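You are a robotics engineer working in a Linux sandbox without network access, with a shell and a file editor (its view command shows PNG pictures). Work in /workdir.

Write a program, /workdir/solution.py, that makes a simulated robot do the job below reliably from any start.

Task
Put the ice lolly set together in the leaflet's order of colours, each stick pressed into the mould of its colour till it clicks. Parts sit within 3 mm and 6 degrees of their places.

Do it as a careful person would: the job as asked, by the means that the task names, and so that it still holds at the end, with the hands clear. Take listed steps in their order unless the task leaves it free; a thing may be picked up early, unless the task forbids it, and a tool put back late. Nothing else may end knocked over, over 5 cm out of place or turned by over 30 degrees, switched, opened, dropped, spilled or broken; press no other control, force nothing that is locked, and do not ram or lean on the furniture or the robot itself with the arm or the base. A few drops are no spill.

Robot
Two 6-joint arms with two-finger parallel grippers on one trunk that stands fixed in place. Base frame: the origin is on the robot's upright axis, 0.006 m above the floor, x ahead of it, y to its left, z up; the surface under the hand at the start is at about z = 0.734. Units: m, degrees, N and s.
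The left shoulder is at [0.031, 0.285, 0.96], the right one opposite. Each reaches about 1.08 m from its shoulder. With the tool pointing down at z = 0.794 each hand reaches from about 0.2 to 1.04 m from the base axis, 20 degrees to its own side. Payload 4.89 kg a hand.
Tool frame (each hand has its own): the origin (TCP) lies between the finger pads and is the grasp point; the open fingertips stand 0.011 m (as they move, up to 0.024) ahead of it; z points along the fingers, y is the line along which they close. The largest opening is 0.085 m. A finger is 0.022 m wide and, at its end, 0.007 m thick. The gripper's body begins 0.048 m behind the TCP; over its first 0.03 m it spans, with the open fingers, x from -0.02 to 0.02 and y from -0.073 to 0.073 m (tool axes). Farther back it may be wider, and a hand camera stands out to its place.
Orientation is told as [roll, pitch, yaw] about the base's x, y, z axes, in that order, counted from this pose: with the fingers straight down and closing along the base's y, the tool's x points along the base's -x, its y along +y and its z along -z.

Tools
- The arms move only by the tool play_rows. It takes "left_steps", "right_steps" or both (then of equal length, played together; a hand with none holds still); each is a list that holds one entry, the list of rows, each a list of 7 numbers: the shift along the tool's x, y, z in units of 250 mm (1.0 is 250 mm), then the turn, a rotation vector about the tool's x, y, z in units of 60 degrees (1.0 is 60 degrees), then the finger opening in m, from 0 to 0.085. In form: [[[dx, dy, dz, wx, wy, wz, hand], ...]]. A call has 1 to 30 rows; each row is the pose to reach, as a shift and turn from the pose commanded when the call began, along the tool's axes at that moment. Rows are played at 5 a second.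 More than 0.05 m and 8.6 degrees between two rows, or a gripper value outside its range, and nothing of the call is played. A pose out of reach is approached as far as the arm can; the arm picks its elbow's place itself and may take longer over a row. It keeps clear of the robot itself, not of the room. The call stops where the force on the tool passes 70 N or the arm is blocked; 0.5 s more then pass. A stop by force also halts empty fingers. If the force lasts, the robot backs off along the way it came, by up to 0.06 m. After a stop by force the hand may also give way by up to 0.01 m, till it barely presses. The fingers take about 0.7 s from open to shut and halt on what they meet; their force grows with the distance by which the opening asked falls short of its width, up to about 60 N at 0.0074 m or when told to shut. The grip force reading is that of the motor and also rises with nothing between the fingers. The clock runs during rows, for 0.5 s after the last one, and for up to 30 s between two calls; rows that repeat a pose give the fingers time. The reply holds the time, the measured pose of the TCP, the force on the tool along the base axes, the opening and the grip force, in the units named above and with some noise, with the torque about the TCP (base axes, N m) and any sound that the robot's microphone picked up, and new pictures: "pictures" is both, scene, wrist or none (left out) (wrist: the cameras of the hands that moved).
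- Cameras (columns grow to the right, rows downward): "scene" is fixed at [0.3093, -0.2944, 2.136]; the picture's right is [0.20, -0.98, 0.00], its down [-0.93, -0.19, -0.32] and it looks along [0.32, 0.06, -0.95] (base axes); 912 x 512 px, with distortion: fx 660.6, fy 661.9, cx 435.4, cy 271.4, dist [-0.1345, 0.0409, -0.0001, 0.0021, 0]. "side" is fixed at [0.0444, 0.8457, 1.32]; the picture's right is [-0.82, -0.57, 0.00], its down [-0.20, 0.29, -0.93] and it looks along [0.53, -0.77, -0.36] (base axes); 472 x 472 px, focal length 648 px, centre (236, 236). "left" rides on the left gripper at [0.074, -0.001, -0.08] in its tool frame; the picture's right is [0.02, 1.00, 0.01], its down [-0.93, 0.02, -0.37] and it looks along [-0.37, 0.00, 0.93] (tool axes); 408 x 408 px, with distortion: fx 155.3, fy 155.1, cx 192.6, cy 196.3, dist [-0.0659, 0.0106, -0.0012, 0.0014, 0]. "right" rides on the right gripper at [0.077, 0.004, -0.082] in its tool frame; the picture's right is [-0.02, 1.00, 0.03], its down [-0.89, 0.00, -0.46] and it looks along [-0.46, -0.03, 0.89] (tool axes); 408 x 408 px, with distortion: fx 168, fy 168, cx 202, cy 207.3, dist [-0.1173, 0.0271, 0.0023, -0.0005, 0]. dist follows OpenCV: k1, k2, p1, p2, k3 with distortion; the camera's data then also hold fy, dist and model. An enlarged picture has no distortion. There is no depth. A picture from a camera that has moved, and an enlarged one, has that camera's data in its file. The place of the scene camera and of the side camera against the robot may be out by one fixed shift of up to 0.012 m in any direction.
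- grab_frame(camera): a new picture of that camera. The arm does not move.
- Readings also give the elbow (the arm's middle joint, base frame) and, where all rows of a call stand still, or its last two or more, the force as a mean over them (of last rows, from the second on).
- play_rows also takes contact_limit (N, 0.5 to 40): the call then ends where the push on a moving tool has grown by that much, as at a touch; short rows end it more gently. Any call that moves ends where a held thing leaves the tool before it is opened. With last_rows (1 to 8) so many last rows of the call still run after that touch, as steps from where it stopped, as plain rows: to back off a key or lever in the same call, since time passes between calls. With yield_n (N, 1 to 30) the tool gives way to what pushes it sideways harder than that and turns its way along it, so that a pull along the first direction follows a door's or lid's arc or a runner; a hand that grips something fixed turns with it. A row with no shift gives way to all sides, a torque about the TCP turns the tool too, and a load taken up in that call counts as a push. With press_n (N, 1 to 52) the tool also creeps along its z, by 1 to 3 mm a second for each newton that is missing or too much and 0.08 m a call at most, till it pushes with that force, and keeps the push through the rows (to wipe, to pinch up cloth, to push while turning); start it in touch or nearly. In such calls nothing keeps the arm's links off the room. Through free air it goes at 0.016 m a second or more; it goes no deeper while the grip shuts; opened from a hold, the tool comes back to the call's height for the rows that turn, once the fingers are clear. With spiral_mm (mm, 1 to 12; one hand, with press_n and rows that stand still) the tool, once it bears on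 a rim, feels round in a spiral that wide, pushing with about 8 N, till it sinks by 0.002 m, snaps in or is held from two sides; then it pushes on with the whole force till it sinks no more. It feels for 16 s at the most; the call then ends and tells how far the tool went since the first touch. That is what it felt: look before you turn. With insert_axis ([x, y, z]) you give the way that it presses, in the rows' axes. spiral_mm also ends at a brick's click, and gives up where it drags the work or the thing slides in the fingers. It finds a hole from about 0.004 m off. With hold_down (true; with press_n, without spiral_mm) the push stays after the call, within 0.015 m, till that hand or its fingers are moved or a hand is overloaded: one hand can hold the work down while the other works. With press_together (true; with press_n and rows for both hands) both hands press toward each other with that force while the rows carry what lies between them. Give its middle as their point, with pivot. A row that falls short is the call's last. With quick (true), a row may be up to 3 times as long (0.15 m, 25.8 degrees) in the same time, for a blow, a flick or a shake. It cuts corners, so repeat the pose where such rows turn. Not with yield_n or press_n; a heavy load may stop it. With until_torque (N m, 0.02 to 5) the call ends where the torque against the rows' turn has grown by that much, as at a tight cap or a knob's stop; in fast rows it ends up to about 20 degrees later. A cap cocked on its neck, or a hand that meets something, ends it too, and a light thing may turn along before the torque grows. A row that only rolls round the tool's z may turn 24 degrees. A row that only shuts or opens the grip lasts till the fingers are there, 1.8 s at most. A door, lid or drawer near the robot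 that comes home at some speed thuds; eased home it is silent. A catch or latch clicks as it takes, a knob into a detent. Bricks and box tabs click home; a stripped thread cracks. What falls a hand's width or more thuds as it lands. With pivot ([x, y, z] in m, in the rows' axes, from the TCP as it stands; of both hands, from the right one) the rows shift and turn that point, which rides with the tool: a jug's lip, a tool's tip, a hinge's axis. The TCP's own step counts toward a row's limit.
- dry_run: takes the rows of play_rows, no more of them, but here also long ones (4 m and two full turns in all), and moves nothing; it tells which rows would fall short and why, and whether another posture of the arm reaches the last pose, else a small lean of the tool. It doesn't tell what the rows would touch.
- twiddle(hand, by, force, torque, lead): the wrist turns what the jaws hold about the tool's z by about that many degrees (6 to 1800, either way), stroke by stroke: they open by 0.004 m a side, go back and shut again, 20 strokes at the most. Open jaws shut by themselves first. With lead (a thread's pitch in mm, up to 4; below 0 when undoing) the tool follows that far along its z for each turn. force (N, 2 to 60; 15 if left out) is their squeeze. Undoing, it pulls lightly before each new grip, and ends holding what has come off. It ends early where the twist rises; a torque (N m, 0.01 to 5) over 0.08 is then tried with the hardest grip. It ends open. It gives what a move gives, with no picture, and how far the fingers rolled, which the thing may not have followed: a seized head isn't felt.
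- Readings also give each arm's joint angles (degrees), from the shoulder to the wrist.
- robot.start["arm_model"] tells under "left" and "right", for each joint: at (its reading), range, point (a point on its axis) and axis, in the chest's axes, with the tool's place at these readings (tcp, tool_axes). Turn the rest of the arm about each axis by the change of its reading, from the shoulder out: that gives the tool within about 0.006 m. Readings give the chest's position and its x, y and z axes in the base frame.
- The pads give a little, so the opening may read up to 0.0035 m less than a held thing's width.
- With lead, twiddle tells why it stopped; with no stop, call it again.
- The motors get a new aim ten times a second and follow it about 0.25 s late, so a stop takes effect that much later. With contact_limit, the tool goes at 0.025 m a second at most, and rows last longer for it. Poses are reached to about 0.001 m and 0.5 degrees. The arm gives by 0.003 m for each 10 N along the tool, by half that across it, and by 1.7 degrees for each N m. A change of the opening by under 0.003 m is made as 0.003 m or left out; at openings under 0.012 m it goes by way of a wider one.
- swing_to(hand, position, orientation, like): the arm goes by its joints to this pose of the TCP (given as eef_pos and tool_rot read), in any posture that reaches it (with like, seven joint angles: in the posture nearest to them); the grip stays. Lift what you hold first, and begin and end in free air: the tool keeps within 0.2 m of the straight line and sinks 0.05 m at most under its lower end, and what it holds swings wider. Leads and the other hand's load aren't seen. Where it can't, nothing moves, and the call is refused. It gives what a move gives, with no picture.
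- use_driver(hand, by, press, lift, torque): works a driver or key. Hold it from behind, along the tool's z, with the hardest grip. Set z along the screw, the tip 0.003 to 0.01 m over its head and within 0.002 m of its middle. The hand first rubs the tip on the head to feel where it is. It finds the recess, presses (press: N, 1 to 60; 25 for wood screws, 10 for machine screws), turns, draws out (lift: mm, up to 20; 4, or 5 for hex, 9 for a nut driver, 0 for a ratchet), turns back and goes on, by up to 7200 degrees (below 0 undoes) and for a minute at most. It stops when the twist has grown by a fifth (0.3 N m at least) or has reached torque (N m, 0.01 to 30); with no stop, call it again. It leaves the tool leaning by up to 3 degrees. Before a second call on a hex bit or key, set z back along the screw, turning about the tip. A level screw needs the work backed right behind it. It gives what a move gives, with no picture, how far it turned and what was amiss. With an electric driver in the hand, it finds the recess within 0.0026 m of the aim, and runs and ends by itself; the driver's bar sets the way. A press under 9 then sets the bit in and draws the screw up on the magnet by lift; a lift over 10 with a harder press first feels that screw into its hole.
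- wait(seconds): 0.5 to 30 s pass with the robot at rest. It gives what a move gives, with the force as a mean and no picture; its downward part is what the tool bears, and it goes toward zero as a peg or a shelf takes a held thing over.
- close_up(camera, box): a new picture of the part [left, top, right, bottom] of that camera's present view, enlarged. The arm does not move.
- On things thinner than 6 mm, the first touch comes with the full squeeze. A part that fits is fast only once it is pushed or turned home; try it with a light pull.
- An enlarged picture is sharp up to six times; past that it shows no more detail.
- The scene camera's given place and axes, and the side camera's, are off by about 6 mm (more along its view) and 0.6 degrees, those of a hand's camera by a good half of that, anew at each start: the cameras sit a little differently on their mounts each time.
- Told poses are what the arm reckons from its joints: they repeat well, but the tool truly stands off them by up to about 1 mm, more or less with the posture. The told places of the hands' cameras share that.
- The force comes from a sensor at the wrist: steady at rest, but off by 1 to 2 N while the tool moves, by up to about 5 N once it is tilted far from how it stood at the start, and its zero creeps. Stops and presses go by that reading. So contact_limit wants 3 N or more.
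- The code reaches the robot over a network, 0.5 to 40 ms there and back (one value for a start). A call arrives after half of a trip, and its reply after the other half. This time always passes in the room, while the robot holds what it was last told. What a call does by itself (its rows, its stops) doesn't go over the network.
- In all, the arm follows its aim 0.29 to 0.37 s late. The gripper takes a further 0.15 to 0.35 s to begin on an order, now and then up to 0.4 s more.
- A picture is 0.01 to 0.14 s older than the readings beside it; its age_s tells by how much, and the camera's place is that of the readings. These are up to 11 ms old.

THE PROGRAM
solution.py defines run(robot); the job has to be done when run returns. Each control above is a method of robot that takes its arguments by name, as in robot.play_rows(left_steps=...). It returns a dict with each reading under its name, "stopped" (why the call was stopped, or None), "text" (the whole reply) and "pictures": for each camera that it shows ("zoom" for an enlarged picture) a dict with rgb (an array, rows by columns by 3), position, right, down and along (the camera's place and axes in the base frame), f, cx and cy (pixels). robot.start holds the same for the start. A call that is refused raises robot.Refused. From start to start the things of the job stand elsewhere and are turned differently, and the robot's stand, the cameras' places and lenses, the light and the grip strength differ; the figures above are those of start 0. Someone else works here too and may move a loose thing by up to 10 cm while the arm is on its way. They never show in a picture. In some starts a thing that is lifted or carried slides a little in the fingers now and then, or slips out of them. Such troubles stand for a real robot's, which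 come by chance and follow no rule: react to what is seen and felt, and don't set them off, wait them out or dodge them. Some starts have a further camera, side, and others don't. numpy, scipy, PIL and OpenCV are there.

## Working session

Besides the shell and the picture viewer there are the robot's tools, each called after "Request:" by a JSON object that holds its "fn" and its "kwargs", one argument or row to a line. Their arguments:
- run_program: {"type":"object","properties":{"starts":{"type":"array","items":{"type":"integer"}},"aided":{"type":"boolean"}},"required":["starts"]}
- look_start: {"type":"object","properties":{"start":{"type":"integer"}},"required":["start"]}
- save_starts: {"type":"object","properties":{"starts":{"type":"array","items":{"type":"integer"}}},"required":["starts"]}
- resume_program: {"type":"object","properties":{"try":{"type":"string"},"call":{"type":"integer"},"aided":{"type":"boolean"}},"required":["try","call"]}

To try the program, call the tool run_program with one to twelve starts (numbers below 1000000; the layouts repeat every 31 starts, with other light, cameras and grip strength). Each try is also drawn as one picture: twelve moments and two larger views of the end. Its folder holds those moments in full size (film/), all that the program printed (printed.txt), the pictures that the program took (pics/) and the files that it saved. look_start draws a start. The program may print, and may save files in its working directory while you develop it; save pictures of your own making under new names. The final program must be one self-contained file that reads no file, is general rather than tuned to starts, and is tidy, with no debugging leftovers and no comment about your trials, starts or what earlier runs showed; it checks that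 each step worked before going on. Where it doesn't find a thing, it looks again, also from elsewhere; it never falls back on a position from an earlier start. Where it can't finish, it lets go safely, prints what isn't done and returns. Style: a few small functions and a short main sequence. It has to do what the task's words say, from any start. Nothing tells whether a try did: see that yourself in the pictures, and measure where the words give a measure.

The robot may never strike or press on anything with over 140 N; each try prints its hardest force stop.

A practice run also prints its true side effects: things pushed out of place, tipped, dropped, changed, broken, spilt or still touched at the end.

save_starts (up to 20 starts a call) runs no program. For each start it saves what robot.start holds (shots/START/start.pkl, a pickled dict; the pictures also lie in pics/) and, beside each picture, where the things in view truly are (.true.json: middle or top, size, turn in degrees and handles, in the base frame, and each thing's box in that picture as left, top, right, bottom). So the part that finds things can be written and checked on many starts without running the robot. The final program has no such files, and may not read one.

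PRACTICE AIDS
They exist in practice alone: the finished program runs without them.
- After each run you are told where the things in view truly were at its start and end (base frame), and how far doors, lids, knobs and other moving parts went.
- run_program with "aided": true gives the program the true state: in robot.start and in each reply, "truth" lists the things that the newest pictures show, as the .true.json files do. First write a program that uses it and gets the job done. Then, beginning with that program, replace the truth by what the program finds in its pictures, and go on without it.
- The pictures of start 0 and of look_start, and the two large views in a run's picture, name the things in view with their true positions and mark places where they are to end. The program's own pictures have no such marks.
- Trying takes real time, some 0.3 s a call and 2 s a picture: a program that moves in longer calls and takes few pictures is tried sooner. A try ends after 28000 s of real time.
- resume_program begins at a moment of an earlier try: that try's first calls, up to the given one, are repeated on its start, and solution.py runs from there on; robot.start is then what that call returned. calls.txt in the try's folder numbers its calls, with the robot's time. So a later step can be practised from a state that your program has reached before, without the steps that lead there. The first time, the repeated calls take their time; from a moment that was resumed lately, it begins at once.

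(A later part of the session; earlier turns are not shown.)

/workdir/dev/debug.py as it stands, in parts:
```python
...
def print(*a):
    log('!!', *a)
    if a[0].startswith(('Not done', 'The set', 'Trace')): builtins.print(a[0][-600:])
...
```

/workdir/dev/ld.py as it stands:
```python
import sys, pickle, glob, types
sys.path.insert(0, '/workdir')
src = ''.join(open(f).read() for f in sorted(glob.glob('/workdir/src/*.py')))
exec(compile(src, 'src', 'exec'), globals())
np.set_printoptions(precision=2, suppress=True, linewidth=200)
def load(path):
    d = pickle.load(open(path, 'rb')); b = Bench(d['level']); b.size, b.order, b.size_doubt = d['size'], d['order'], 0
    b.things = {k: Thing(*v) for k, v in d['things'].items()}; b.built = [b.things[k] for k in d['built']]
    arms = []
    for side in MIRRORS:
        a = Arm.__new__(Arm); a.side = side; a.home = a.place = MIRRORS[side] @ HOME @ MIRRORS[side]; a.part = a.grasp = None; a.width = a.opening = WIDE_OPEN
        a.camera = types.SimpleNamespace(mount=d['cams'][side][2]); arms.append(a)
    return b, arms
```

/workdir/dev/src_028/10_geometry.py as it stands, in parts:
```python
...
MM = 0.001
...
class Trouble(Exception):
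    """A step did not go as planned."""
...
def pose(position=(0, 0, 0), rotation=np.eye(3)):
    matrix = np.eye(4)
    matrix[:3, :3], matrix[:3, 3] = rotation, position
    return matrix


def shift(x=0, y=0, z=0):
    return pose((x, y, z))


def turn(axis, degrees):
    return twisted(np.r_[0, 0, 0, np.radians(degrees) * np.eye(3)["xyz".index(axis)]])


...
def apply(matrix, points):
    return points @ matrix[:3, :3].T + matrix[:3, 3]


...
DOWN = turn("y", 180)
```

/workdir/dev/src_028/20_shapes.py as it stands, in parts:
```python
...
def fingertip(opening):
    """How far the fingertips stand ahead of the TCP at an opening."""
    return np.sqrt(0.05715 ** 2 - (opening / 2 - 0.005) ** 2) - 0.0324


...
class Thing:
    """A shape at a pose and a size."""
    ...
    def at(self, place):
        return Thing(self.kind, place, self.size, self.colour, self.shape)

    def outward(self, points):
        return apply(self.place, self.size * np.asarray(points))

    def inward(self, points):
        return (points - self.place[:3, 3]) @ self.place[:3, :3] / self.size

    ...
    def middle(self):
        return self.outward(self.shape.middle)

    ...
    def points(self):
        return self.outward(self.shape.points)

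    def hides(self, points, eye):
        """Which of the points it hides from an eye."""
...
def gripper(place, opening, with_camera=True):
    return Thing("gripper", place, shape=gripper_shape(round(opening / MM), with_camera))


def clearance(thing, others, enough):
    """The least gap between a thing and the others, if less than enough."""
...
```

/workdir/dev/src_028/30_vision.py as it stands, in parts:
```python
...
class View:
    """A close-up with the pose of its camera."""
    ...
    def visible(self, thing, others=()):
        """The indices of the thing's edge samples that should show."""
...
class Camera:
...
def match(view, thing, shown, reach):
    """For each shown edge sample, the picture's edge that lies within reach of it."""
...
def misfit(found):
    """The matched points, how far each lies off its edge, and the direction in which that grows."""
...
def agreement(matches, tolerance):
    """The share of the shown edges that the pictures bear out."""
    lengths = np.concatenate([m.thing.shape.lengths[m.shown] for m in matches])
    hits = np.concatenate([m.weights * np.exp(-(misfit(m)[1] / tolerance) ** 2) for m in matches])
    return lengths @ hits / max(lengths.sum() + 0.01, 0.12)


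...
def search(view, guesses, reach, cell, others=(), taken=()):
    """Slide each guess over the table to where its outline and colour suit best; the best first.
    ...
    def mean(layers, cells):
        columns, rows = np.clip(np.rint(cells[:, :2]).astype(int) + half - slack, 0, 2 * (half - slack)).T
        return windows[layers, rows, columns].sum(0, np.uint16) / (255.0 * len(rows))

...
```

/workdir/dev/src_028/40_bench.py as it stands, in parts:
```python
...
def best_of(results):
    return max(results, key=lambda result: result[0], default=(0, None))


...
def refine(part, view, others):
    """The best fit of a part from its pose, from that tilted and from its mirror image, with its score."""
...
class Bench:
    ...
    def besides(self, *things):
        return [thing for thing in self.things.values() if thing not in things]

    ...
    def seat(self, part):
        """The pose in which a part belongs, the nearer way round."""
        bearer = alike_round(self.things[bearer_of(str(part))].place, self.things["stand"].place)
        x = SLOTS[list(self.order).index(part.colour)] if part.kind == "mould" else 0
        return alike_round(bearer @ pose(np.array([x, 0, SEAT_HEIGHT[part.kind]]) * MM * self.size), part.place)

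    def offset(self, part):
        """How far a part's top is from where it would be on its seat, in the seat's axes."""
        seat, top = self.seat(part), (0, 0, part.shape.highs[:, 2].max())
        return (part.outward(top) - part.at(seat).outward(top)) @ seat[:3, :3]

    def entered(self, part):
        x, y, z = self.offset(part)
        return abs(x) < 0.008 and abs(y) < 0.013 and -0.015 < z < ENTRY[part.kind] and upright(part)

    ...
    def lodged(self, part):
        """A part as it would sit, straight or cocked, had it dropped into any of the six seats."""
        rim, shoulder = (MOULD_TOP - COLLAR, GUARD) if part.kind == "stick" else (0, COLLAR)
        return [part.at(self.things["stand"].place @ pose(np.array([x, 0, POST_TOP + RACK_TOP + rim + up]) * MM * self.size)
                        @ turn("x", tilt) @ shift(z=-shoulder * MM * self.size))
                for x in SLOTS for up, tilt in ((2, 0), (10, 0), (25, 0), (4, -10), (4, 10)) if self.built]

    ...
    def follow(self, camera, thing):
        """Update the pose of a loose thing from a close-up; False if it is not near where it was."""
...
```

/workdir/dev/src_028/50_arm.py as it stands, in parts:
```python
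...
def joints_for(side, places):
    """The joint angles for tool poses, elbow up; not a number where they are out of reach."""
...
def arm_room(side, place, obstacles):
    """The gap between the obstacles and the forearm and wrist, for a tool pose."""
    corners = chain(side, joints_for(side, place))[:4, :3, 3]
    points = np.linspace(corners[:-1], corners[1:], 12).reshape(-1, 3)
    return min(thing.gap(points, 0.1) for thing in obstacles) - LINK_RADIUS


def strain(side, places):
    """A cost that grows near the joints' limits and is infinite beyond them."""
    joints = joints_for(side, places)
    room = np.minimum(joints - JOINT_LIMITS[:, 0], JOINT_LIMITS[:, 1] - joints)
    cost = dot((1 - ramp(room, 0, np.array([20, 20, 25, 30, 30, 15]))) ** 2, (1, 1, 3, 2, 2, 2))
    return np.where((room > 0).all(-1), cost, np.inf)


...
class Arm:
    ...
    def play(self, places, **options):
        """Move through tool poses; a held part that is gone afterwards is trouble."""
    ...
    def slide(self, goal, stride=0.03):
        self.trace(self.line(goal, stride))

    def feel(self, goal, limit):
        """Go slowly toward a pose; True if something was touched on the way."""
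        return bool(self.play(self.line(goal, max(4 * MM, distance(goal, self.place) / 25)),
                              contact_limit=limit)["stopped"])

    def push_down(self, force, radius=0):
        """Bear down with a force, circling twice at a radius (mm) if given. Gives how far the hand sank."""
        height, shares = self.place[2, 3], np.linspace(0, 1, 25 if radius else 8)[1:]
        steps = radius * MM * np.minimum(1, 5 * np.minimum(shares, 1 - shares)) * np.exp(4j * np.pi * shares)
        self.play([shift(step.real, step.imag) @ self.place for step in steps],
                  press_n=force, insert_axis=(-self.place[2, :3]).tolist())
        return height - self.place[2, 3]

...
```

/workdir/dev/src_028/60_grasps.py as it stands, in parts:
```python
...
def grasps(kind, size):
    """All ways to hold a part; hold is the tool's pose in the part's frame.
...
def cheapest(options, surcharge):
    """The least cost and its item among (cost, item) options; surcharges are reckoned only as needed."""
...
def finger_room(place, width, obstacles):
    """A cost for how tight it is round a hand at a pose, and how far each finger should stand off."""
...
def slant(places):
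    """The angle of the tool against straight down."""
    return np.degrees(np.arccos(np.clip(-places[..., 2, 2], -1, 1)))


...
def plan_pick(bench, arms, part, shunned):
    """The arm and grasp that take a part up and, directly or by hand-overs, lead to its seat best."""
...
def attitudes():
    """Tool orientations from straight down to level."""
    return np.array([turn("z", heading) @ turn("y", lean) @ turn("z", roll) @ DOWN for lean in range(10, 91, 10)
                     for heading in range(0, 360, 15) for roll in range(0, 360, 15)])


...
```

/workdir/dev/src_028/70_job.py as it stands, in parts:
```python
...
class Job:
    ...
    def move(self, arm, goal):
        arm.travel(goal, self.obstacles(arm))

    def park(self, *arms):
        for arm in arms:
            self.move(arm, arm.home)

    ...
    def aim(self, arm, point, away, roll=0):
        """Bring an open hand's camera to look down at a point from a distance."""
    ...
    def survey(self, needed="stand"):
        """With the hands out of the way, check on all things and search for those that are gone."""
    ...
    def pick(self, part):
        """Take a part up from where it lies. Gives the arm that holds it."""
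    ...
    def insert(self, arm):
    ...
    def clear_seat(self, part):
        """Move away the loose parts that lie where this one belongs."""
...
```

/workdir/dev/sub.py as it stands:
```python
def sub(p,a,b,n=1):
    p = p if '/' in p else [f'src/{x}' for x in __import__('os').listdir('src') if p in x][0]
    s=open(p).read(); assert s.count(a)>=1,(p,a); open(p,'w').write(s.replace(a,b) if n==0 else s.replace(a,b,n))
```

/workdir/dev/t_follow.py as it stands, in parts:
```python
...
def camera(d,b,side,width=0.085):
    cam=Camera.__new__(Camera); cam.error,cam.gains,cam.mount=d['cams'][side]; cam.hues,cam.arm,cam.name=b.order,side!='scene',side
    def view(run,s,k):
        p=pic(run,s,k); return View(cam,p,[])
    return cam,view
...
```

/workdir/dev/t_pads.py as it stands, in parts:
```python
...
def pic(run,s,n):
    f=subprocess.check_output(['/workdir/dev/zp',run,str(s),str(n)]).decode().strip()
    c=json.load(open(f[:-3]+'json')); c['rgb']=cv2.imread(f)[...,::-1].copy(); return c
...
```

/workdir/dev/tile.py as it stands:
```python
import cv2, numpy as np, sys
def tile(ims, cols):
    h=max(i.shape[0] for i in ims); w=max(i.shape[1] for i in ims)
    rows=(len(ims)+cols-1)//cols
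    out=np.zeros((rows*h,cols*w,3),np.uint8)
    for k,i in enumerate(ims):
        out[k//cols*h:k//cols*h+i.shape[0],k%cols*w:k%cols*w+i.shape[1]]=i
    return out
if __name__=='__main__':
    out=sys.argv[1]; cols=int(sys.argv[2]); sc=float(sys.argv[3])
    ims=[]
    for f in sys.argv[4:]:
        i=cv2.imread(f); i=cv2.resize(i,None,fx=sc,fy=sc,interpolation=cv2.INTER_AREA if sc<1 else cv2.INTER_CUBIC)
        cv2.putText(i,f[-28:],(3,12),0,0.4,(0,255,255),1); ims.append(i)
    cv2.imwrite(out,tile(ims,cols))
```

View /workdir/v/a.jpg

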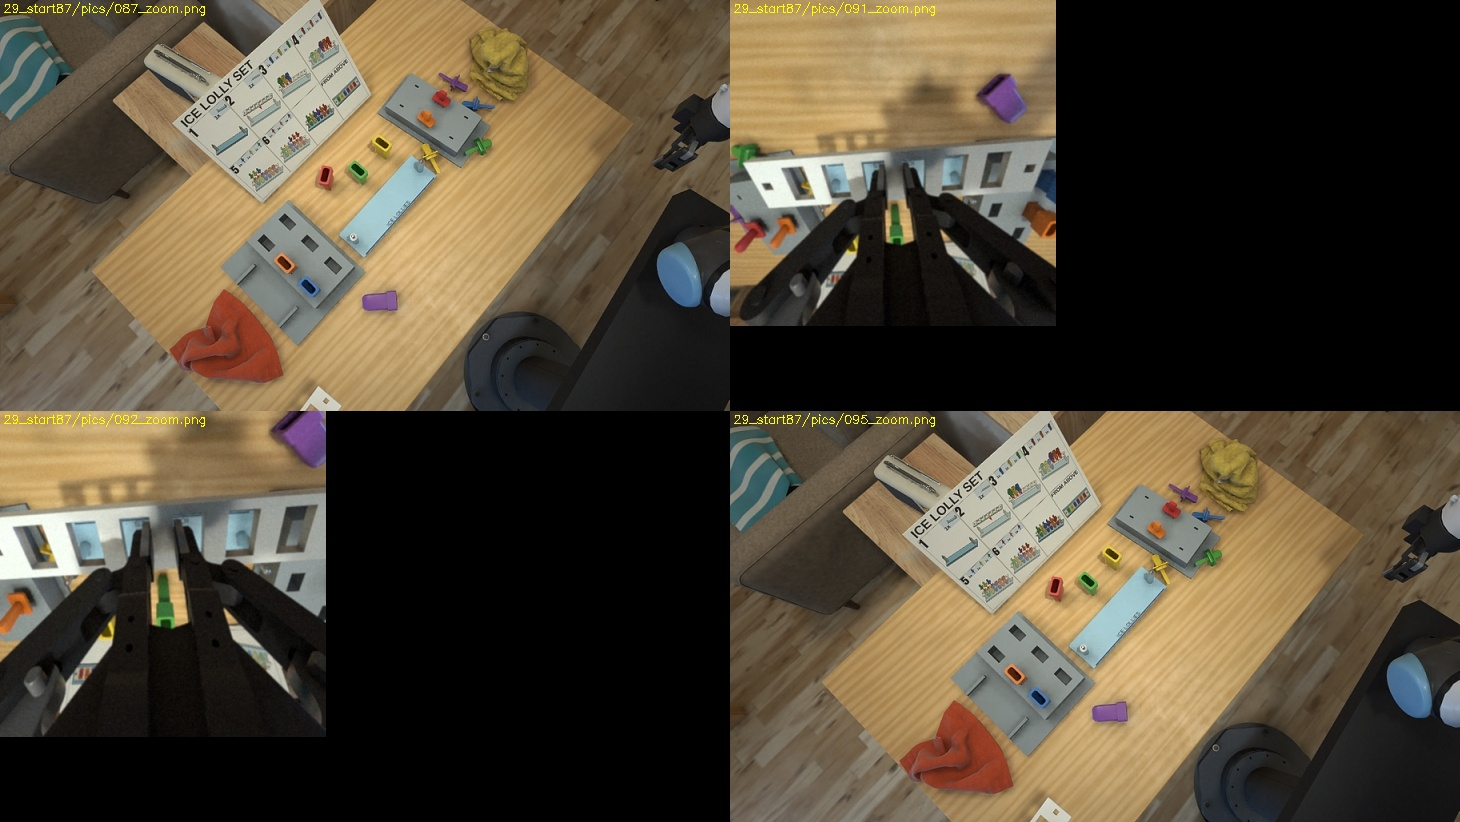

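```bash
cd /workdir && grep -l "no hand can get" runs/0[12]*/log.txt | tr '\n' ' '; echo; for f in runs/02[2-9]*/log.txt; do tail -3 $f | grep -q "put together" || echo "$f $(grep '!!' $f | sed -E 's/.*!! //' | sort | uniq -c | sort -rn | head -3 | tr -s ' ' | tr '\n' ';' | cut -c1-200)"; done | grep -v "txt $" | tail -40
```

```text
runs/014_start12/log.txt runs/014_start3/log.txt runs/018_start1/log.txt runs/018_start2/log.txt runs/018_start5/log.txt runs/019_start11/log.txt runs/021_start18/log.txt runs/021_start19/log.txt runs/023_start2/log.txt runs/029_start81/log.txt runs/029_start86/log.txt runs/029_start87/log.txt 
runs/023_start2/log.txt  6 purple stick: no hand can get at the purple stick; 1 orange mould: the orange mould slipped out of the fingers; 1 Not done: purple stick;
runs/023_start30/log.txt  5 red stick: the red stick is not where it was; 1 red stick: the red stick is not home; 1 purple stick: the purple stick slipped out of the fingers;
runs/025_start44/log.txt  4 purple stick: the purple stick is not where it was; 2 purple stick: the purple stick slipped out of the fingers; 1 Not done: purple stick;
runs/026_start48/log.txt  4 calibration: the leaflet is not to be seen; 1 Not done: rack, red mould, orange mould, yellow mould, green mould, blue mould, purple mould, red stick, orange stick, yellow stick, green stick, blue 
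runs/026_start53/log.txt  4 calibration: the leaflet is not to be seen; 1 Not done: rack, red mould, orange mould, yellow mould, green mould, blue mould, purple mould, red stick, orange stick, yellow stick, green stick, blue 
runs/029_start81/log.txt  11 Trouble: the yellow stick is not where it was.; 1 Trouble: no hand can get at the yellow stick.; 1 Not done: yellow stick.;
runs/029_start86/log.txt  11 Trouble: no hand can get at the yellow mould.; 1 Trouble: the yellow mould slipped out of the fingers.; 1 Not done: yellow mould, yellow stick.;
runs/029_start87/log.txt  10 Trouble: the right camera can't be brought to look there.; 1 Trouble: the rack does not go in.; 1 Trouble: no hand can get at the rack.;
```

```bash
cd /workdir && OMP_NUM_THREADS=1 python dev/why.py 023 2 "purple stick" | cut -c1-220; OMP_NUM_THREADS=1 python dev/why.py 023 2 "purple stick" 0 | cut -c1-220 | head -3;  OMP_NUM_THREADS=1 python dev/why.py 029 81 "yellow stick" 0 | cut -c1-220; grep -h -E "plan .* skew -?[1-9]" runs/02[3-9]*/log.txt | wc -l; grep -l -E "plan .* skew -?[1-9]" runs/02[3-9]*/log.txt | tr '\n' ' '; cat dev/t_plan.py
```

```text
purple stick at [ 1.15 -0.27  0.76] axis [-0.34  0.86 -0.37] x [-0.93 -0.36  0.  ] {'table': 0.0}
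  reachable 0
purple stick at [ 1.15 -0.27  0.76] axis [-0.34  0.86 -0.38] x [-0.93 -0.37 -0.01] {'table': 2.1}
  reachable 0
yellow stick at [0.84 0.04 0.77] axis [ 0.13  0.92 -0.37] x [-0.99  0.13 -0.  ] {'stand': -7.3, 'stick board': 34.6, 'table': 4.4}
   1.8 low 10 z 5 lean 130 slant 49 strain 0.0 {'yellow stick': 1.8}
   1.8 low 10 z 2 lean 130 slant 49 strain 0.0 {'yellow stick': 1.8}
   1.8 low 10 z 5 lean 130 slant 49 strain 0.0 {'yellow stick': 1.8}
   1.8 low 10 z 2 lean 130 slant 49 strain 0.0 {'yellow stick': 1.8}
   1.8 low 10 z -4 lean 110 slant 50 strain 0.0 {'stand': 1.9, 'yellow stick': 1.8}
   1.8 low 10 z -5 lean 120 slant 49 strain 0.0 {'yellow stick': 1.8}
  reachable 1757
52
runs/023_start19/log.txt runs/023_start27/log.txt runs/023_start30/log.txt runs/023_start31/log.txt runs/025_start32/log.txt runs/025_start36/log.txt runs/025_start38/log.txt runs/025_start41/log.txt runs/025_start42/log.txt runs/027_start53/log.txt runs/027_start58/log.txt runs/027_start59/log.txt runs/027_start62/log.txt runs/027_start63/log.txt runs/028_start58/log.txt runs/028_start67/log.txt runs/028_start72/log.txt runs/028_start73/log.txt runs/028_start75/log.txt runs/029_start84/log.txt runs/029_start90/log.txt # dry planning of a whole job on recorded benches
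import sys,time; sys.path.insert(0,'/workdir/dev')
from ld import *
def dry(path):
    b,arms=load(path); out=[]; t0=time.time()
    for n in ['rack']+[f'{c} {k}' for k in RESTS for c in b.order]:
        p=b.things.get(n)
        if not p or (p.kind=='stick' and p.colour+' mould' not in b.things): out.append('MISSING'); continue
        try:
            for a in arms: a.place=a.home; a.part=None
            a,g=plan_pick(b,arms,p,[]); a.place=p.place@g.hold; a.part,a.grasp,a.width=p,g,g.width
            s=a.side[0]+('' if not g.skew else f'[sk{g.skew}]')+('' if g.cost<1.6 else f'[c{g.cost:.1f}]'); fr=finger_room(a.place,g.width,b.obstacles())[0]
            if fr>2.4: s+=f'[room{fr:.1f}]'
            ar=arm_room(a.side,a.place,b.obstacles())
            if ar<.04: s+=f'[ARM{ar*1000:.0f}]'
            aside=plan_lift(b,a)
            if aside.any(): s+=f'[aside{norm(aside)*1000:.0f}]'
            a.place=pose(aside+(0,0,.07))@a.place
            for _ in range(4):
                p.place=a.place@inv(a.grasp.hold)
                c=best_seating(b,a.side,p,[a.grasp])[0]
                if p.kind=='rack' or c<best_seating(b,a.side,p,grasps(p.kind,b.size))[0]+2.5*HAND_OVER_COST: break
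                t=arms[a is arms[0]]; g,pl=plan_hand_over(b,a,t); q=pl@a.grasp.hold
                s+=f'>({q[0,3]*100:.0f},{q[1,3]*100:.0f},{(q[2,3]-b.level)*100:.0f};{slant(q):.0f},{slant(pl@g.hold):.0f})'
                ar=min(arm_room(a.side,q,b.obstacles()),arm_room(t.side,pl@g.hold,b.obstacles()))
                if ar<.04: s+=f'[MARM{ar*1000:.0f}]'
                a.part=None; a.place=a.home; a=t; a.part,a.grasp,a.width,a.place=p,g,g.width,pl@g.hold
            out.append(s+f'{c:.0f}')
        except Trouble as e: out.append('!!'+str(e))
        p.place=b.seat(p); b.built.append(p)
    print(path.split('/')[1],*out,'%.0fs'%(time.time()-t0),flush=True)
if __name__=='__main__':
    for d in sys.argv[1:]: dry(sorted(glob.glob(d+'/bench*'))[0])
```

```bash
cd /workdir && cat > /tmp/e.py <<'E'
import sys; sys.path.insert(0,'dev')
from sub import sub
sub('60_', '''def plan_lift(bench, arm):
    """The shift that takes a gripped part out from under what overhangs it, before it is lifted."""
    def gaps(step):
        moved = arm.part.at(pose(step) @ arm.part.place), gripper(pose(step) @ arm.place, arm.width)
        return np.array([min(clearance(thing, [other], 6 * MM) for thing in moved)
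                         for other in bench.obstacles(arm.part)])

    def scraping(aside):
        steps = [aside / 3, aside * 2 / 3] + [aside + (0, 0, z) for z in np.arange(0, 0.11, 0.008)]
        return np.maximum(0, before - np.min([gaps(step) for step in steps], 0)).sum() / MM

    before, options = gaps(np.zeros(3)), [(0, np.zeros(3))]
    if before.min() > -5 * MM and arm.part.kind != "rack":
        options += [(1 + 50 * reach, apply(turn("z", heading), np.array([reach, 0, 2 * MM])))
                    for reach in (0.01, 0.02, 0.035, 0.05) for heading in range(0, 360, 30)]
    return cheapest(options, scraping)[1]
''', '''def scraping(things, steps, obstacles):
    """By how many millimetres things close in on nearby obstacles when they are shifted by steps."""
    gaps = [[min(clearance(thing.at(pose(step) @ thing.place), [other], 6 * MM) for thing in things)
             for other in obstacles] for step in [np.zeros(3), *steps]]
    return (gaps[0] - np.min(gaps, 0)).sum() / MM


def all_round(reach, rise=0):
    return [apply(turn("z", heading), np.array([reach, 0, rise])) for heading in range(0, 360, 30)]


def plan_lift(bench, arm):
    """The shift that takes a gripped part out from under what overhangs it, before it is lifted."""
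    def surcharge(aside):
        steps = [aside / 3, aside * 2 / 3] + [aside + (0, 0, z) for z in np.arange(0, 0.11, 0.008)]
        return scraping([arm.part, gripper(arm.place, arm.width)], steps, obstacles)

    obstacles, options = bench.obstacles(arm.part), [(0, np.zeros(3))]
    if clearance(arm.part, obstacles, MM) > -5 * MM and arm.part.kind != "rack":
        options += [(1 + 50 * reach, aside) for reach in (0.01, 0.02, 0.035, 0.05) for aside in all_round(reach, 2 * MM)]
    return cheapest(options, surcharge)[1]


def plan_drag(bench, arms, part):
    """The arm, the pose in which its shut fingers rest on a part, and the shift that draws it into the open."""
    def touching(place):
        while clearance(gripper(place, 0), [part], MM) < 0:
            place = shift(z=2 * MM) @ place
        return place

    def hindrance(step):
        end = clearance(part.at(pose(step) @ part.place), bench.besides(part), 0.04)
        return scraping([part], np.linspace(0, step, 9), obstacles) + 100 * (0.04 - end)

    def tightness(item):
        places = [pose(along) @ touching(item[1]) for along in [(0, 0, 0.03), *np.linspace(0, step, 5)]]
        gap = min(min(clearance(gripper(place, 0), obstacles, 0.01), arm_room(item[0].side, place, obstacles))
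                  for place in places)
        return 300 * (0.01 - gap) if gap > 0 else np.inf

    obstacles, options = bench.obstacles(part), []
    _, step = cheapest([(50 * norm((part.middle + step)[:2] - (0.65, 0)), step)
                        for step in all_round(0.05) + all_round(0.09)], hindrance)
    for arm, z in itertools.product(arms, range(8, 90, 18)):
        places = pose(part.outward((0, 0, z * MM))) @ attitudes(60, 30) @ shift(z=-fingertip(0))
        costs = strain(arm.side, places) + strain(arm.side, shift(z=0.06) @ places) + (slant(places) / 35) ** 2
        costs += abs(places[:, 2, 1]) * 4 + abs(z - 26) / 40
        options += [(cost, (arm, place)) for cost, place in zip(costs, places)]
    _, choice = cheapest(options, tightness)
    if not choice:
        raise Trouble(f"no finger can get at the {part}")
    return choice[0], touching(choice[1]), step
''')
sub('60_', '''def attitudes():
    """Tool orientations from straight down to level."""
    return np.array([turn("z", heading) @ turn("y", lean) @ turn("z", roll) @ DOWN for lean in range(10, 91, 10)
                     for heading in range(0, 360, 15) for roll in range(0, 360, 15)])
''', '''def attitudes(most_lean, spacing):
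    """Tool orientations that lean from straight down to all sides, at all rolls."""
    return np.array([turn("z", heading) @ turn("y", lean) @ turn("z", roll) @ DOWN
                     for lean in range(10, most_lean + 1, 10)
                     for heading, roll in itertools.product(range(0, 360, spacing), repeat=2)])
''')
sub('60_', 'pose(spot) @ attitudes()', 'pose(spot) @ attitudes(90, 15)')
sub('60_', '''    _, choice = cheapest(options, surcharge)
    if not choice:
        raise Trouble(f"no hand can get at the {part}")
    return choice[:2]
''', '''    _, choice = cheapest(options, surcharge)
    if not choice:
        raise OutOfReach(f"no hand can grip the {part} where it lies")
    return choice[:2]
''')
sub('10_', '''    """A step did not go as planned."""
''', '''    """A step did not go as planned."""


class OutOfReach(Trouble):
    """A part lies too far off, or too close to something else, to be gripped."""
''')
sub('50_', '''    def push_down(self, force, radius=0):
        """Bear down with a force, circling twice at a radius (mm) if given. Gives how far the hand sank."""
        height, shares = self.place[2, 3], np.linspace(0, 1, 25 if radius else 8)[1:]
        steps = radius * MM * np.minimum(1, 5 * np.minimum(shares, 1 - shares)) * np.exp(4j * np.pi * shares)
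        self.play([shift(step.real, step.imag) @ self.place for step in steps],
                  press_n=force, insert_axis=(-self.place[2, :3]).tolist())
        return height - self.place[2, 3]
''', '''    def push_down(self, force, steps=np.zeros((7, 3))):
        """Bear down with a force, on the spot or through level steps. Gives how far the hand sank."""
        height = self.place[2, 3]
        self.play([pose(step) @ self.place for step in steps], press_n=force, insert_axis=(-self.place[2, :3]).tolist())
        return height - self.place[2, 3]
''')
sub('50_', '''class Arm:
''', '''def circles(radius):
    """Level steps that go out to a radius, twice round and back to the middle."""
    return [apply(turn("z", 30 * k), np.array([radius * min(k / 4.8, (24 - k) / 4.8, 1), 0, 0])) for k in range(1, 25)]


class Arm:
''')
sub('70_', '''        for radius in (2.5, 4.5):
            if not bench.entered(part):
                arm.push_down(4, radius)
        if part.kind == "stick" and not part.clicked and bench.offset(part)[2] < 0.012:
            arm.push_down(4, 3.5)
''', '''        for radius in (2.5 * MM, 4.5 * MM):
            if not bench.entered(part):
                arm.push_down(4, circles(radius))
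        if part.kind == "stick" and not part.clicked and bench.offset(part)[2] < 0.012:
            arm.push_down(4, circles(3.5 * MM))
''')
sub('70_', '''    def lift(self, arm):
''', '''    def drag(self, part):
        """Draw a part over the table with the fingertips, to where it can be gripped."""
        arm, place, step = plan_drag(self.bench, self.arms, part)
        self.park(self.other(arm))
        arm.opening = 0
        self.move(arm, shift(z=0.02) @ place)
        arm.feel(shift(z=-0.03) @ place, 4)
        arm.push_down(5, np.linspace(0, step, 20))
        arm.slide(shift(z=0.05) @ arm.place)
        part.place = pose(step) @ part.place

    def lift(self, arm):
''')
sub('70_', '''        self.clear_seat(part)
        arm = self.pick(part)
''', '''        self.clear_seat(part)
        arm = self.fetch(part)
''')
sub('70_', '''    def drag(self, part):
''', '''    def fetch(self, part):
        """Pick a part, after drawing it into the open if need be. Gives the arm that holds it."""
        try:
            return self.pick(part)
        except OutOfReach:
            self.look_closely(part)
            self.drag(part)
            self.look_closely(part)
            return self.pick(part)

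    def drag(self, part):
''')
sub('70_', '''        self.survey(name)
        part = bench.things[name]
        arm = self.arms[int(part.middle[1] < 0)]
        self.aim(arm, part.middle, 0.25)
        bench.follow(arm.camera, part)
''', '''        self.survey(name)
        self.look_closely(bench.things[name])

    def look_closely(self, part):
        arm = self.arms[int(part.middle[1] < 0)]
        self.aim(arm, part.middle, 0.25)
        self.bench.follow(arm.camera, part)
''')
E
python /tmp/e.py; cat > dev/t_drag.py <<'E'
import sys,time; sys.path.insert(0,'/workdir/dev')
from ld import *
for run,s,name,k in (('023',2,'purple stick',-1),('029',86,'yellow mould',-1),('029',81,'yellow stick',0)):
    b,arms=load(sorted(glob.glob(f'/workdir/runs/{run}_start{s}/bench*'))[k]); p=b.things[name]
    for n in b.steps()[:7]:
        t=b.things[n]
        if t not in b.built and t is not p: t.place=b.seat(t); b.built.append(t)
    t0=time.time(); a,pl,st=plan_drag(b,arms,p)
    print(name,p.middle,a.side,'slant',slant(pl),'at',p.inward(apply(pl,np.array([0,0,fingertip(0)])))*1000,'step',st,joints_for(a.side,pl),round(time.time()-t0,1))
    p.place=pose(st)@p.place
    a,g=plan_pick(b,arms,p,[]); print('  then',a.side,g.top,g.skew,g.cost,slant(p.place@g.hold))
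E
OMP_NUM_THREADS=1 python dev/t_drag.py
```

```text
Traceback (most recent call last):
  File "/workdir/dev/t_drag.py", line 8, in <module>
    t0=time.time(); a,pl,st=plan_drag(b,arms,p)
                            ~~~~~~~~~^^^^^^^^^^
  File "src", line 1287, in plan_drag
ld.Trouble: no finger can get at the purple stick
```

```bash
cd /workdir && cat > /tmp/t.py <<'E'
import sys,time; sys.path.insert(0,'/workdir/dev')
from ld import *
b,arms=load(sorted(glob.glob(f'/workdir/runs/023_start2/bench*'))[-1]); part=b.things['purple stick']; obstacles=b.obstacles(part)
print(b.things['leaflet'].middle, b.level)
def touching(place):
    while clearance(gripper(place, 0), [part], MM) < 0:
        place = shift(z=2 * MM) @ place
    return place
arm=arms[1]
for z in range(8,90,18):
    places = pose(part.outward((0, 0, z * MM))) @ attitudes(60, 30) @ shift(z=-fingertip(0))
    costs = strain(arm.side, places) + strain(arm.side, shift(z=0.06) @ places) + (slant(places) / 35) ** 2+abs(places[:, 2, 1]) * 4
    print(z,np.isfinite(costs).sum())
    for k in np.argsort(costs)[:3]:
        pl=touching(places[k]); print('  ',round(costs[k],1),slant(pl).round(),pl[:3,2],{str(t):round(1000*float(c),1) for t in obstacles if (c:=min(clearance(gripper(pl,0),[t],.02),arm_room('right',pl,[t])))<.019})
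E
OMP_NUM_THREADS=1 python /tmp/t.py; python dev/tile.py v/a.jpg 1 1 $(ls runs/023_start2/pics/*zoom.png | head -1)
```

```text
[1.11 0.03 0.87] 0.7376231391644092
8 0
   inf 10.0 [-0.17  0.   -0.98] {}
   inf 10.0 [-0.17  0.   -0.98] {}
   inf 10.0 [-0.17  0.   -0.98] {}
26 0
   inf 10.0 [-0.17  0.   -0.98] {}
   inf 10.0 [-0.17  0.   -0.98] {}
   inf 10.0 [-0.17  0.   -0.98] {}
44 0
   inf 10.0 [-0.17  0.   -0.98] {}
   inf 10.0 [-0.17  0.   -0.98] {}
   inf 10.0 [-0.17  0.   -0.98] {}
62 0
   inf 10.0 [-0.17  0.   -0.98] {}
   inf 10.0 [-0.17  0.   -0.98] {'leaflet': 12.0}
   inf 10.0 [-0.17  0.   -0.98] {}
80 0
   inf 10.0 [-0.17  0.   -0.98] {'leaflet': 16.9}
   inf 10.0 [-0.17  0.   -0.98] {'leaflet': 3.9}
   inf 10.0 [-0.17  0.   -0.98] {'leaflet': 15.6}
```

View /workdir/v/a.jpg

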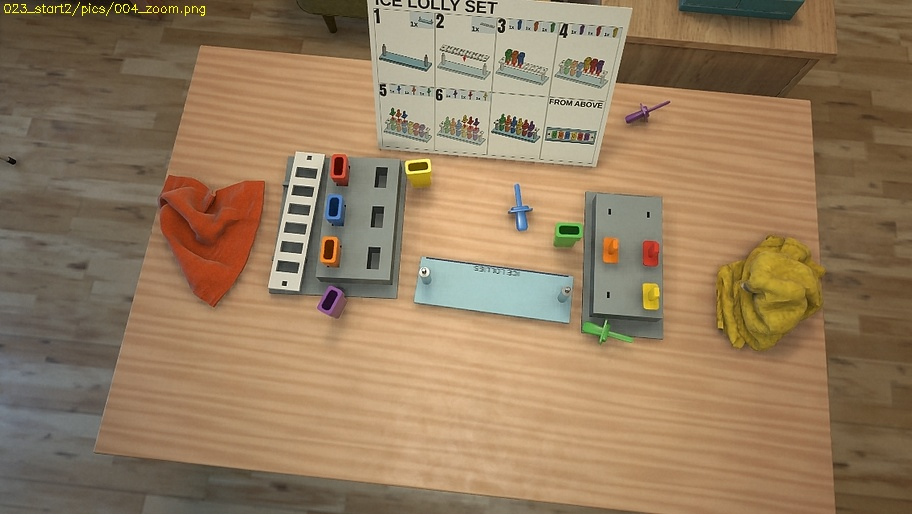

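```bash
cd /workdir && sed -i "s/('023',2,'purple stick',-1),//" dev/t_drag.py && OMP_NUM_THREADS=1 python dev/t_drag.py; grep -h -A3 -E "plan .* skew -?[1-9]" runs/02[5-9]*/log.txt | grep -E "plan|gripped|!!" | cut -c1-130 | grep -B1 -E "gripped|!!" | grep -v "^--" | head -60
```

```text
yellow mould [1.09 0.28 0.75] left slant 49.999999999999986 at [-20.89  -0.19  63.78] step [-0.   -0.09  0.  ] [ -7.24  81.71  29.48 154.69  62.38 153.96] 2.2
[488 #301] plan purple stick right low w10 skew -24 lean 130 cost 7.9 slant 28 room [0.3 3. ] 0.4s
[496 #305]  gripped 11.2/10.5
[463 #305] plan purple stick right low w10 skew -12 lean 80 cost 4.7 slant 27 room [0. 6.] 0.1s
[470 #309]  gripped 10.8/10.5
[269 #166] plan green stick right low w10 skew 0 lean 120 cost 0.7 slant 15 room [0.5 3. ] 0.5s
[277 #170]  gripped 10.5/10.4
[352 #225] plan blue stick right low w10 skew -12 lean 110 cost 4.2 slant 13 room [0. 6.] 0.1s
[360 #229]  gripped 10.8/10.5
[513 #290] plan purple stick right low w49 skew -12 lean 90 cost 6.7 slant 18 room [0. 6.] 0.2s
[520 #294]  gripped 50.3/48.7
[185 #127] plan red mould left top w26 skew 12 lean 50 cost 4.3 slant 50 room [0.4 6. ] 0.1s
[192 #131]  gripped 26.0/25.8
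[296 #182] plan purple stick left low w10 skew 12 lean 110 cost 4.2 slant 13 room [0. 6.] 0.1s
[304 #186]  gripped 10.0/9.5
[387 #232] plan yellow stick left low w47 skew 24 lean 90 cost 7.9 slant 34 room [1.9 3. ] 6.5s
[404 #238] !! yellow stick: the fingers shut to 26.0 mm, not on the yellow stick
[518 #288] plan purple stick right low w10 skew 24 lean 90 cost 6.5 slant 28 room [0.6 3. ] 0.2s
[528 #294] !! purple stick: the fingers shut to 0.0 mm, not on the purple stick
[554 #309] plan purple stick right low w10 skew 24 lean 90 cost 5.9 slant 28 room [0.3 3. ] 0.2s
[561 #313]  gripped 11.2/10.5
[124 #86] plan yellow mould right top w45 skew 12 lean 80 cost 4.6 slant 13 room [0.2 6. ] 0.2s
[130 #90]  gripped 47.7/44.6
[511 #296] plan purple stick right low w10 skew -36 lean 110 cost 7.7 slant 24 room [2.9 1.5] 0.5s
[519 #300]  gripped 10.6/10.5
[415 #236] plan yellow stick left low w47 skew 24 lean 90 cost 7.9 slant 34 room [1.9 3. ] 6.6s
[432 #242] !! Trouble: the fingers shut to 34.0 mm, not on the yellow stick.
[437 #240] plan purple stick right low w10 skew -24 lean 90 cost 5.4 slant 27 room [0. 6.] 0.1s
[444 #244]  gripped 11.1/10.5
[387 #218] plan blue stick right low w10 skew -12 lean 110 cost 4.2 slant 13 room [0. 6.] 0.1s
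[395 #222]  gripped 10.8/10.5
[578 #306] plan purple stick right low w49 skew -12 lean 90 cost 6.7 slant 18 room [1.2 3. ] 0.4s
[586 #310]  gripped 50.4/48.8
[516 #283] plan purple stick right low w11 skew -12 lean 90 cost 4.2 slant 18 room [0. 6.] 0.1s
[524 #287]  gripped 10.8/10.5
[198 #139] plan red mould left top w26 skew 12 lean 50 cost 4.3 slant 51 room [0.4 6. ] 0.1s
[204 #143]  gripped 25.8/25.8
[306 #193] plan purple stick left low w10 skew 0 lean 120 cost 0.0 slant 17 room [0. 6.] 0.1s
[313 #197]  gripped 9.5/9.6
[482 #282] plan purple stick right low w11 skew 24 lean 90 cost 6.5 slant 28 room [0.4 3. ] 0.2s
[491 #288] !! Trouble: the fingers shut to 0.0 mm, not on the purple stick.
[518 #303] plan purple stick right low w11 skew 24 lean 90 cost 5.9 slant 27 room [0.2 3. ] 0.1s
[525 #307]  gripped 10.8/10.5Traceback (most recent call last):
  File "/workdir/dev/t_drag.py", line 11, in <module>
    a,g=plan_pick(b,arms,p,[]); print('  then',a.side,g.top,g.skew,g.cost,slant(p.place@g.hold))
        ~~~~~~~~~^^^^^^^^^^^^^
  File "src", line 1233, in plan_pick
ld.OutOfReach: no hand can grip the yellow mould where it lies
```

```bash
cd /workdir && cat > /tmp/e.py <<'E'
import sys; sys.path.insert(0,'dev')
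from sub import sub
sub('10_', '''


class OutOfReach(Trouble):
    """A part lies too far off, or too close to something else, to be gripped."""
''', '\n')
sub('60_', '''    _, choice = cheapest(options, surcharge)
    if not choice:
        raise OutOfReach(f"no hand can grip the {part} where it lies")
    return choice[:2]
''', '''    return cheapest(options, surcharge)


def plan_pick(bench, arms, part, shunned):
    _, choice = best_pick(bench, arms, part, shunned)
    if not choice:
        raise Trouble(f"no hand can grip the {part} where it lies")
    return choice[:2]
''')
sub('60_', '''def plan_pick(bench, arms, part, shunned):
    """The arm and grasp that take a part up and, directly or by hand-overs, lead to its seat best."""
    choices, obstacles = grasps(part.kind, bench.size), bench.obstacles()
''', '''def best_pick(bench, arms, part, shunned=()):
    """The arm and grasp that take a part up and, directly or by hand-overs, lead to its seat at least cost."""
    choices, others = grasps(part.kind, bench.size), bench.obstacles(bench.things[str(part)])
''')
sub('60_', '''        arm, grasp, seat = item
        cost = finger_room(part.place @ grasp.hold, grasp.width, obstacles)[0]
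        if cost < np.inf:
            eye = (part.place @ grasp.hold @ shift(z=-0.07) @ arm.camera.mount)[:3, 3]
            cost += 2 * np.any([thing.hides(part.points[::20], eye) for thing in bench.besides(part)], 0).mean()
            cost += 200 * max(0, 0.015 - arm_room(arm.side, part.place @ grasp.hold, obstacles))
''', '''        arm, grasp, seat = item
        cost = finger_room(part.place @ grasp.hold, grasp.width, [part, *others])[0]
        if cost < np.inf:
            eye = (part.place @ grasp.hold @ shift(z=-0.07) @ arm.camera.mount)[:3, 3]
            cost += 2 * np.any([thing.hides(part.points[::20], eye) for thing in others], 0).mean()
            cost += 200 * max(0, 0.015 - arm_room(arm.side, part.place @ grasp.hold, others))
''')
sub('60_', '''        end = clearance(part.at(pose(step) @ part.place), bench.besides(part), 0.04)
        return scraping([part], np.linspace(0, step, 9), obstacles) + 100 * (0.04 - end)
''', '''        return best_pick(bench, arms, part.at(pose(step) @ part.place))[0]
''')
sub('60_', '''    _, step = cheapest([(50 * norm((part.middle + step)[:2] - (0.65, 0)), step)
                        for step in all_round(0.05) + all_round(0.09)], hindrance)
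    for arm, z in itertools.product(arms, range(8, 90, 18)):
''', '''    _, step = cheapest([(scraping([part], np.linspace(0, step, 9), obstacles) + 20 * step[0], step)
                        for reach in (0.04, 0.07, 0.1) for step in all_round(reach)], hindrance)
    for arm, z in itertools.product(arms, range(8, 90, 18)) if step is not None else ():
''')
sub('70_', '''        arm = self.fetch(part)
''', '''        arm = self.pick(part)
''')
sub('70_', '''    def fetch(self, part):
        """Pick a part, after drawing it into the open if need be. Gives the arm that holds it."""
        try:
            return self.pick(part)
        except OutOfReach:
            self.look_closely(part)
            self.drag(part)
            self.look_closely(part)
            return self.pick(part)

''', '')
sub('70_', '''        self.look_closely(bench.things[name])
''', '''        self.look_closely(bench.things[name])
        if not best_pick(bench, self.arms, bench.things[name])[1]:
            self.drag(bench.things[name])
''')
sub('70_', '''        part.place = pose(step) @ part.place
''', '''        part.place = pose(step) @ part.place
        self.look_closely(part)
''')
E
python /tmp/e.py;  OMP_NUM_THREADS=1 python dev/t_drag.py
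```

```text
yellow mould [1.09 0.28 0.75] left slant 39.99999999999999 at [-15.19  -0.14  27.29] step [-0.06  0.03  0.  ] [ -4.45  76.85  34.32 145.85  68.68 152.28] 3.8
  then left False 0 0.3 24.868356741607293
yellow stick [0.84 0.04 0.77] right slant 19.999999999999993 at [-0.    8.85  4.44] step [ 0.03 -0.02  0.  ] [ 14.45  59.77  50.35 115.31  70.66 105.33] 92.8
  then right False 0 0.2 8.109128102610898
```

```bash
cd /workdir && cat dev/zp; cat > dev/t_ghost.py <<'E'
import sys,time; sys.path.insert(0,'/workdir/dev')
from t_pads import *
def covered(view, part, others):
    matches=[]
    for thing in others:
        rest=[t for t in others if t is not thing]
        shown=view.visible(thing,rest)
        hidden=shown[part.hides(thing.outward(thing.shape.probes[shown]),view.eye)] if len(shown) else []
        if len(hidden): matches.append(match(view,thing,hidden,MM))
    return agreement(matches,.7*MM) if matches else 0
def handle(view,part,others):
    sh=view.visible(part,others); sh=sh[part.shape.points[sh,2]>.055]
    m=match(view,part,sh,MM); L=part.shape.lengths[sh]
    return L@(m.weights*np.exp(-(misfit(m)[1]/(.7*MM))**2))/L.sum()
for d in sys.argv[1:]:
    run,s=d.split('/')
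    log=open(f'runs/{run}_start{s}/log.txt').read().splitlines()
    for f in sorted(glob.glob(f'runs/{run}_start{s}/bench*')):
        n=int(f[-8:-4]); b,arms=load(f); dd=pickle.load(open(f,'rb'))
        if len(b.built)<3: continue
        c=[int(re.search(r'#(\d+)',l)[1]) for l in log if ' stand True' in l]; c=[k for k in c if k<=n][-1]
        cam=types.SimpleNamespace(error=dd['cams']['scene'][0]); view=View(cam,pic(run,s,c))
        out=[]
        for col in b.order:
            if b.things.get(col+' mould') not in b.built: continue
            st=b.things.get(col+' stick'); real=st in b.built
            p=Thing('stick',np.eye(4),b.size,col); p.place=b.seat(p); others=b.besides(st)
            sc,p=best_of(refine(g,view,others) for g in b.lodged(p) if norm(g.middle-p.middle)<.027)
            out.append(f"{'REAL' if real else 'ghost'} {sc:.2f} c{covered(view,p,others):.2f} h{handle(view,p,others):.2f} |")
        print(d,n,*out)
        if len(b.built)>10: break
E
OMP_NUM_THREADS=1 python dev/t_ghost.py $(for d in runs/02[789]_start*; do [ $(ls $d/bench* | wc -l) -gt 1 ] && echo $d | sed -E 's/runs.([0-9]+)_start/\1\//'; done) 2>&1 | cut -c1-200 | awk '!s[$1]++ || s[$1]==2'
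```

```text
#!/usr/bin/env python3
# zp RUN START CALL : path of the close-up of that call
import sys,glob
d,n=f'/workdir/runs/{sys.argv[1]}_start{sys.argv[2]}',int(sys.argv[3])
k=sum(1 for l in open(d+'/calls.txt') if 'close_up' in l and int(l.split()[0])<=n)
print(sorted(glob.glob(d+'/pics/*_zoom.png'),key=lambda p:int(p.split('/')[-1].split('_')[0]))[k-1])
027/58 250 REAL 0.78 c0.28 h0.81 | REAL 0.79 c0.18 h0.81 | REAL 0.81 c0.17 h0.85 | ghost 0.47 c0.75 h0.23 | ghost 0.44 c0.73 h0.23 | ghost 0.38 c0.77 h0.11 |
027/59 304 REAL 0.85 c0.29 h0.80 | REAL 0.74 c0.27 h0.77 | REAL 0.79 c0.37 h0.73 | REAL 0.82 c0.40 h0.86 | REAL 0.81 c0.25 h0.84 | ghost 0.47 c0.56 h0.28 |
027/62 313 REAL 0.77 c0.14 h0.81 | REAL 0.85 c0.35 h0.81 | REAL 0.86 c0.24 h0.81 | ghost 0.59 c0.60 h0.28 | ghost 0.58 c0.60 h0.31 | ghost 0.55 c0.45 h0.19 |
028/58 254 REAL 0.74 c0.10 h0.81 | REAL 0.73 c0.12 h0.76 | REAL 0.77 c0.36 h0.80 | ghost 0.50 c0.63 h0.25 | ghost 0.50 c0.39 h0.22 | ghost 0.51 c0.66 h0.18 |
028/67 342 REAL 0.72 c0.29 h0.73 | REAL 0.73 c0.23 h0.71 | REAL 0.70 c0.10 h0.72 | ghost 0.49 c0.58 h0.38 | ghost 0.35 c0.75 h0.18 | ghost 0.41 c0.79 h0.20 |
028/71 197 ghost 0.47 c0.75 h0.22 | ghost 0.51 c0.71 h0.26 | ghost 0.53 c0.71 h0.24 | ghost 0.54 c0.69 h0.23 | ghost 0.55 c0.68 h0.22 | ghost 0.54 c0.59 h0.26 |
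028/75 278 REAL 0.76 c0.19 h0.71 | REAL 0.76 c0.32 h0.75 | REAL 0.80 c0.34 h0.77 | ghost 0.47 c0.37 h0.29 | ghost 0.53 c0.47 h0.29 | ghost 0.55 c0.60 h0.23 |
028/76 142 ghost 0.49 c0.68 h0.27 | ghost 0.52 c0.51 h0.31 |
028/76 317 REAL 0.74 c0.27 h0.79 | REAL 0.78 c0.37 h0.84 | ghost 0.51 c0.66 h0.27 | ghost 0.45 c0.72 h0.19 | ghost 0.53 c0.78 h0.35 | ghost 0.40 c0.74 h0.10 |
029/81 249 REAL 0.75 c0.41 h0.78 | ghost 0.58 c0.62 h0.28 | ghost 0.50 c0.49 h0.22 | ghost 0.51 c0.70 h0.24 | ghost 0.49 c0.71 h0.24 | ghost 0.47 c0.76 h0.23 |
029/81 265 REAL 0.75 c0.42 h0.77 | ghost 0.57 c0.65 h0.23 | ghost 0.52 c0.50 h0.24 | ghost 0.50 c0.69 h0.25 | ghost 0.49 c0.71 h0.27 | ghost 0.47 c0.78 h0.32 |
029/86 135 ghost 0.49 c0.68 h0.20 | ghost 0.51 c0.57 h0.21 | ghost 0.59 c0.55 h0.23 |
029/86 155 ghost 0.50 c0.70 h0.21 | ghost 0.50 c0.57 h0.17 | ghost 0.58 c0.56 h0.21 |
029/90 298 REAL 0.88 c0.26 h0.92 | REAL 0.85 c0.29 h0.92 | REAL 0.86 c0.29 h0.87 | REAL 0.90 c0.38 h0.93 | REAL 0.87 c0.33 h0.84 | ghost 0.57 c0.55 h0.27 |
```

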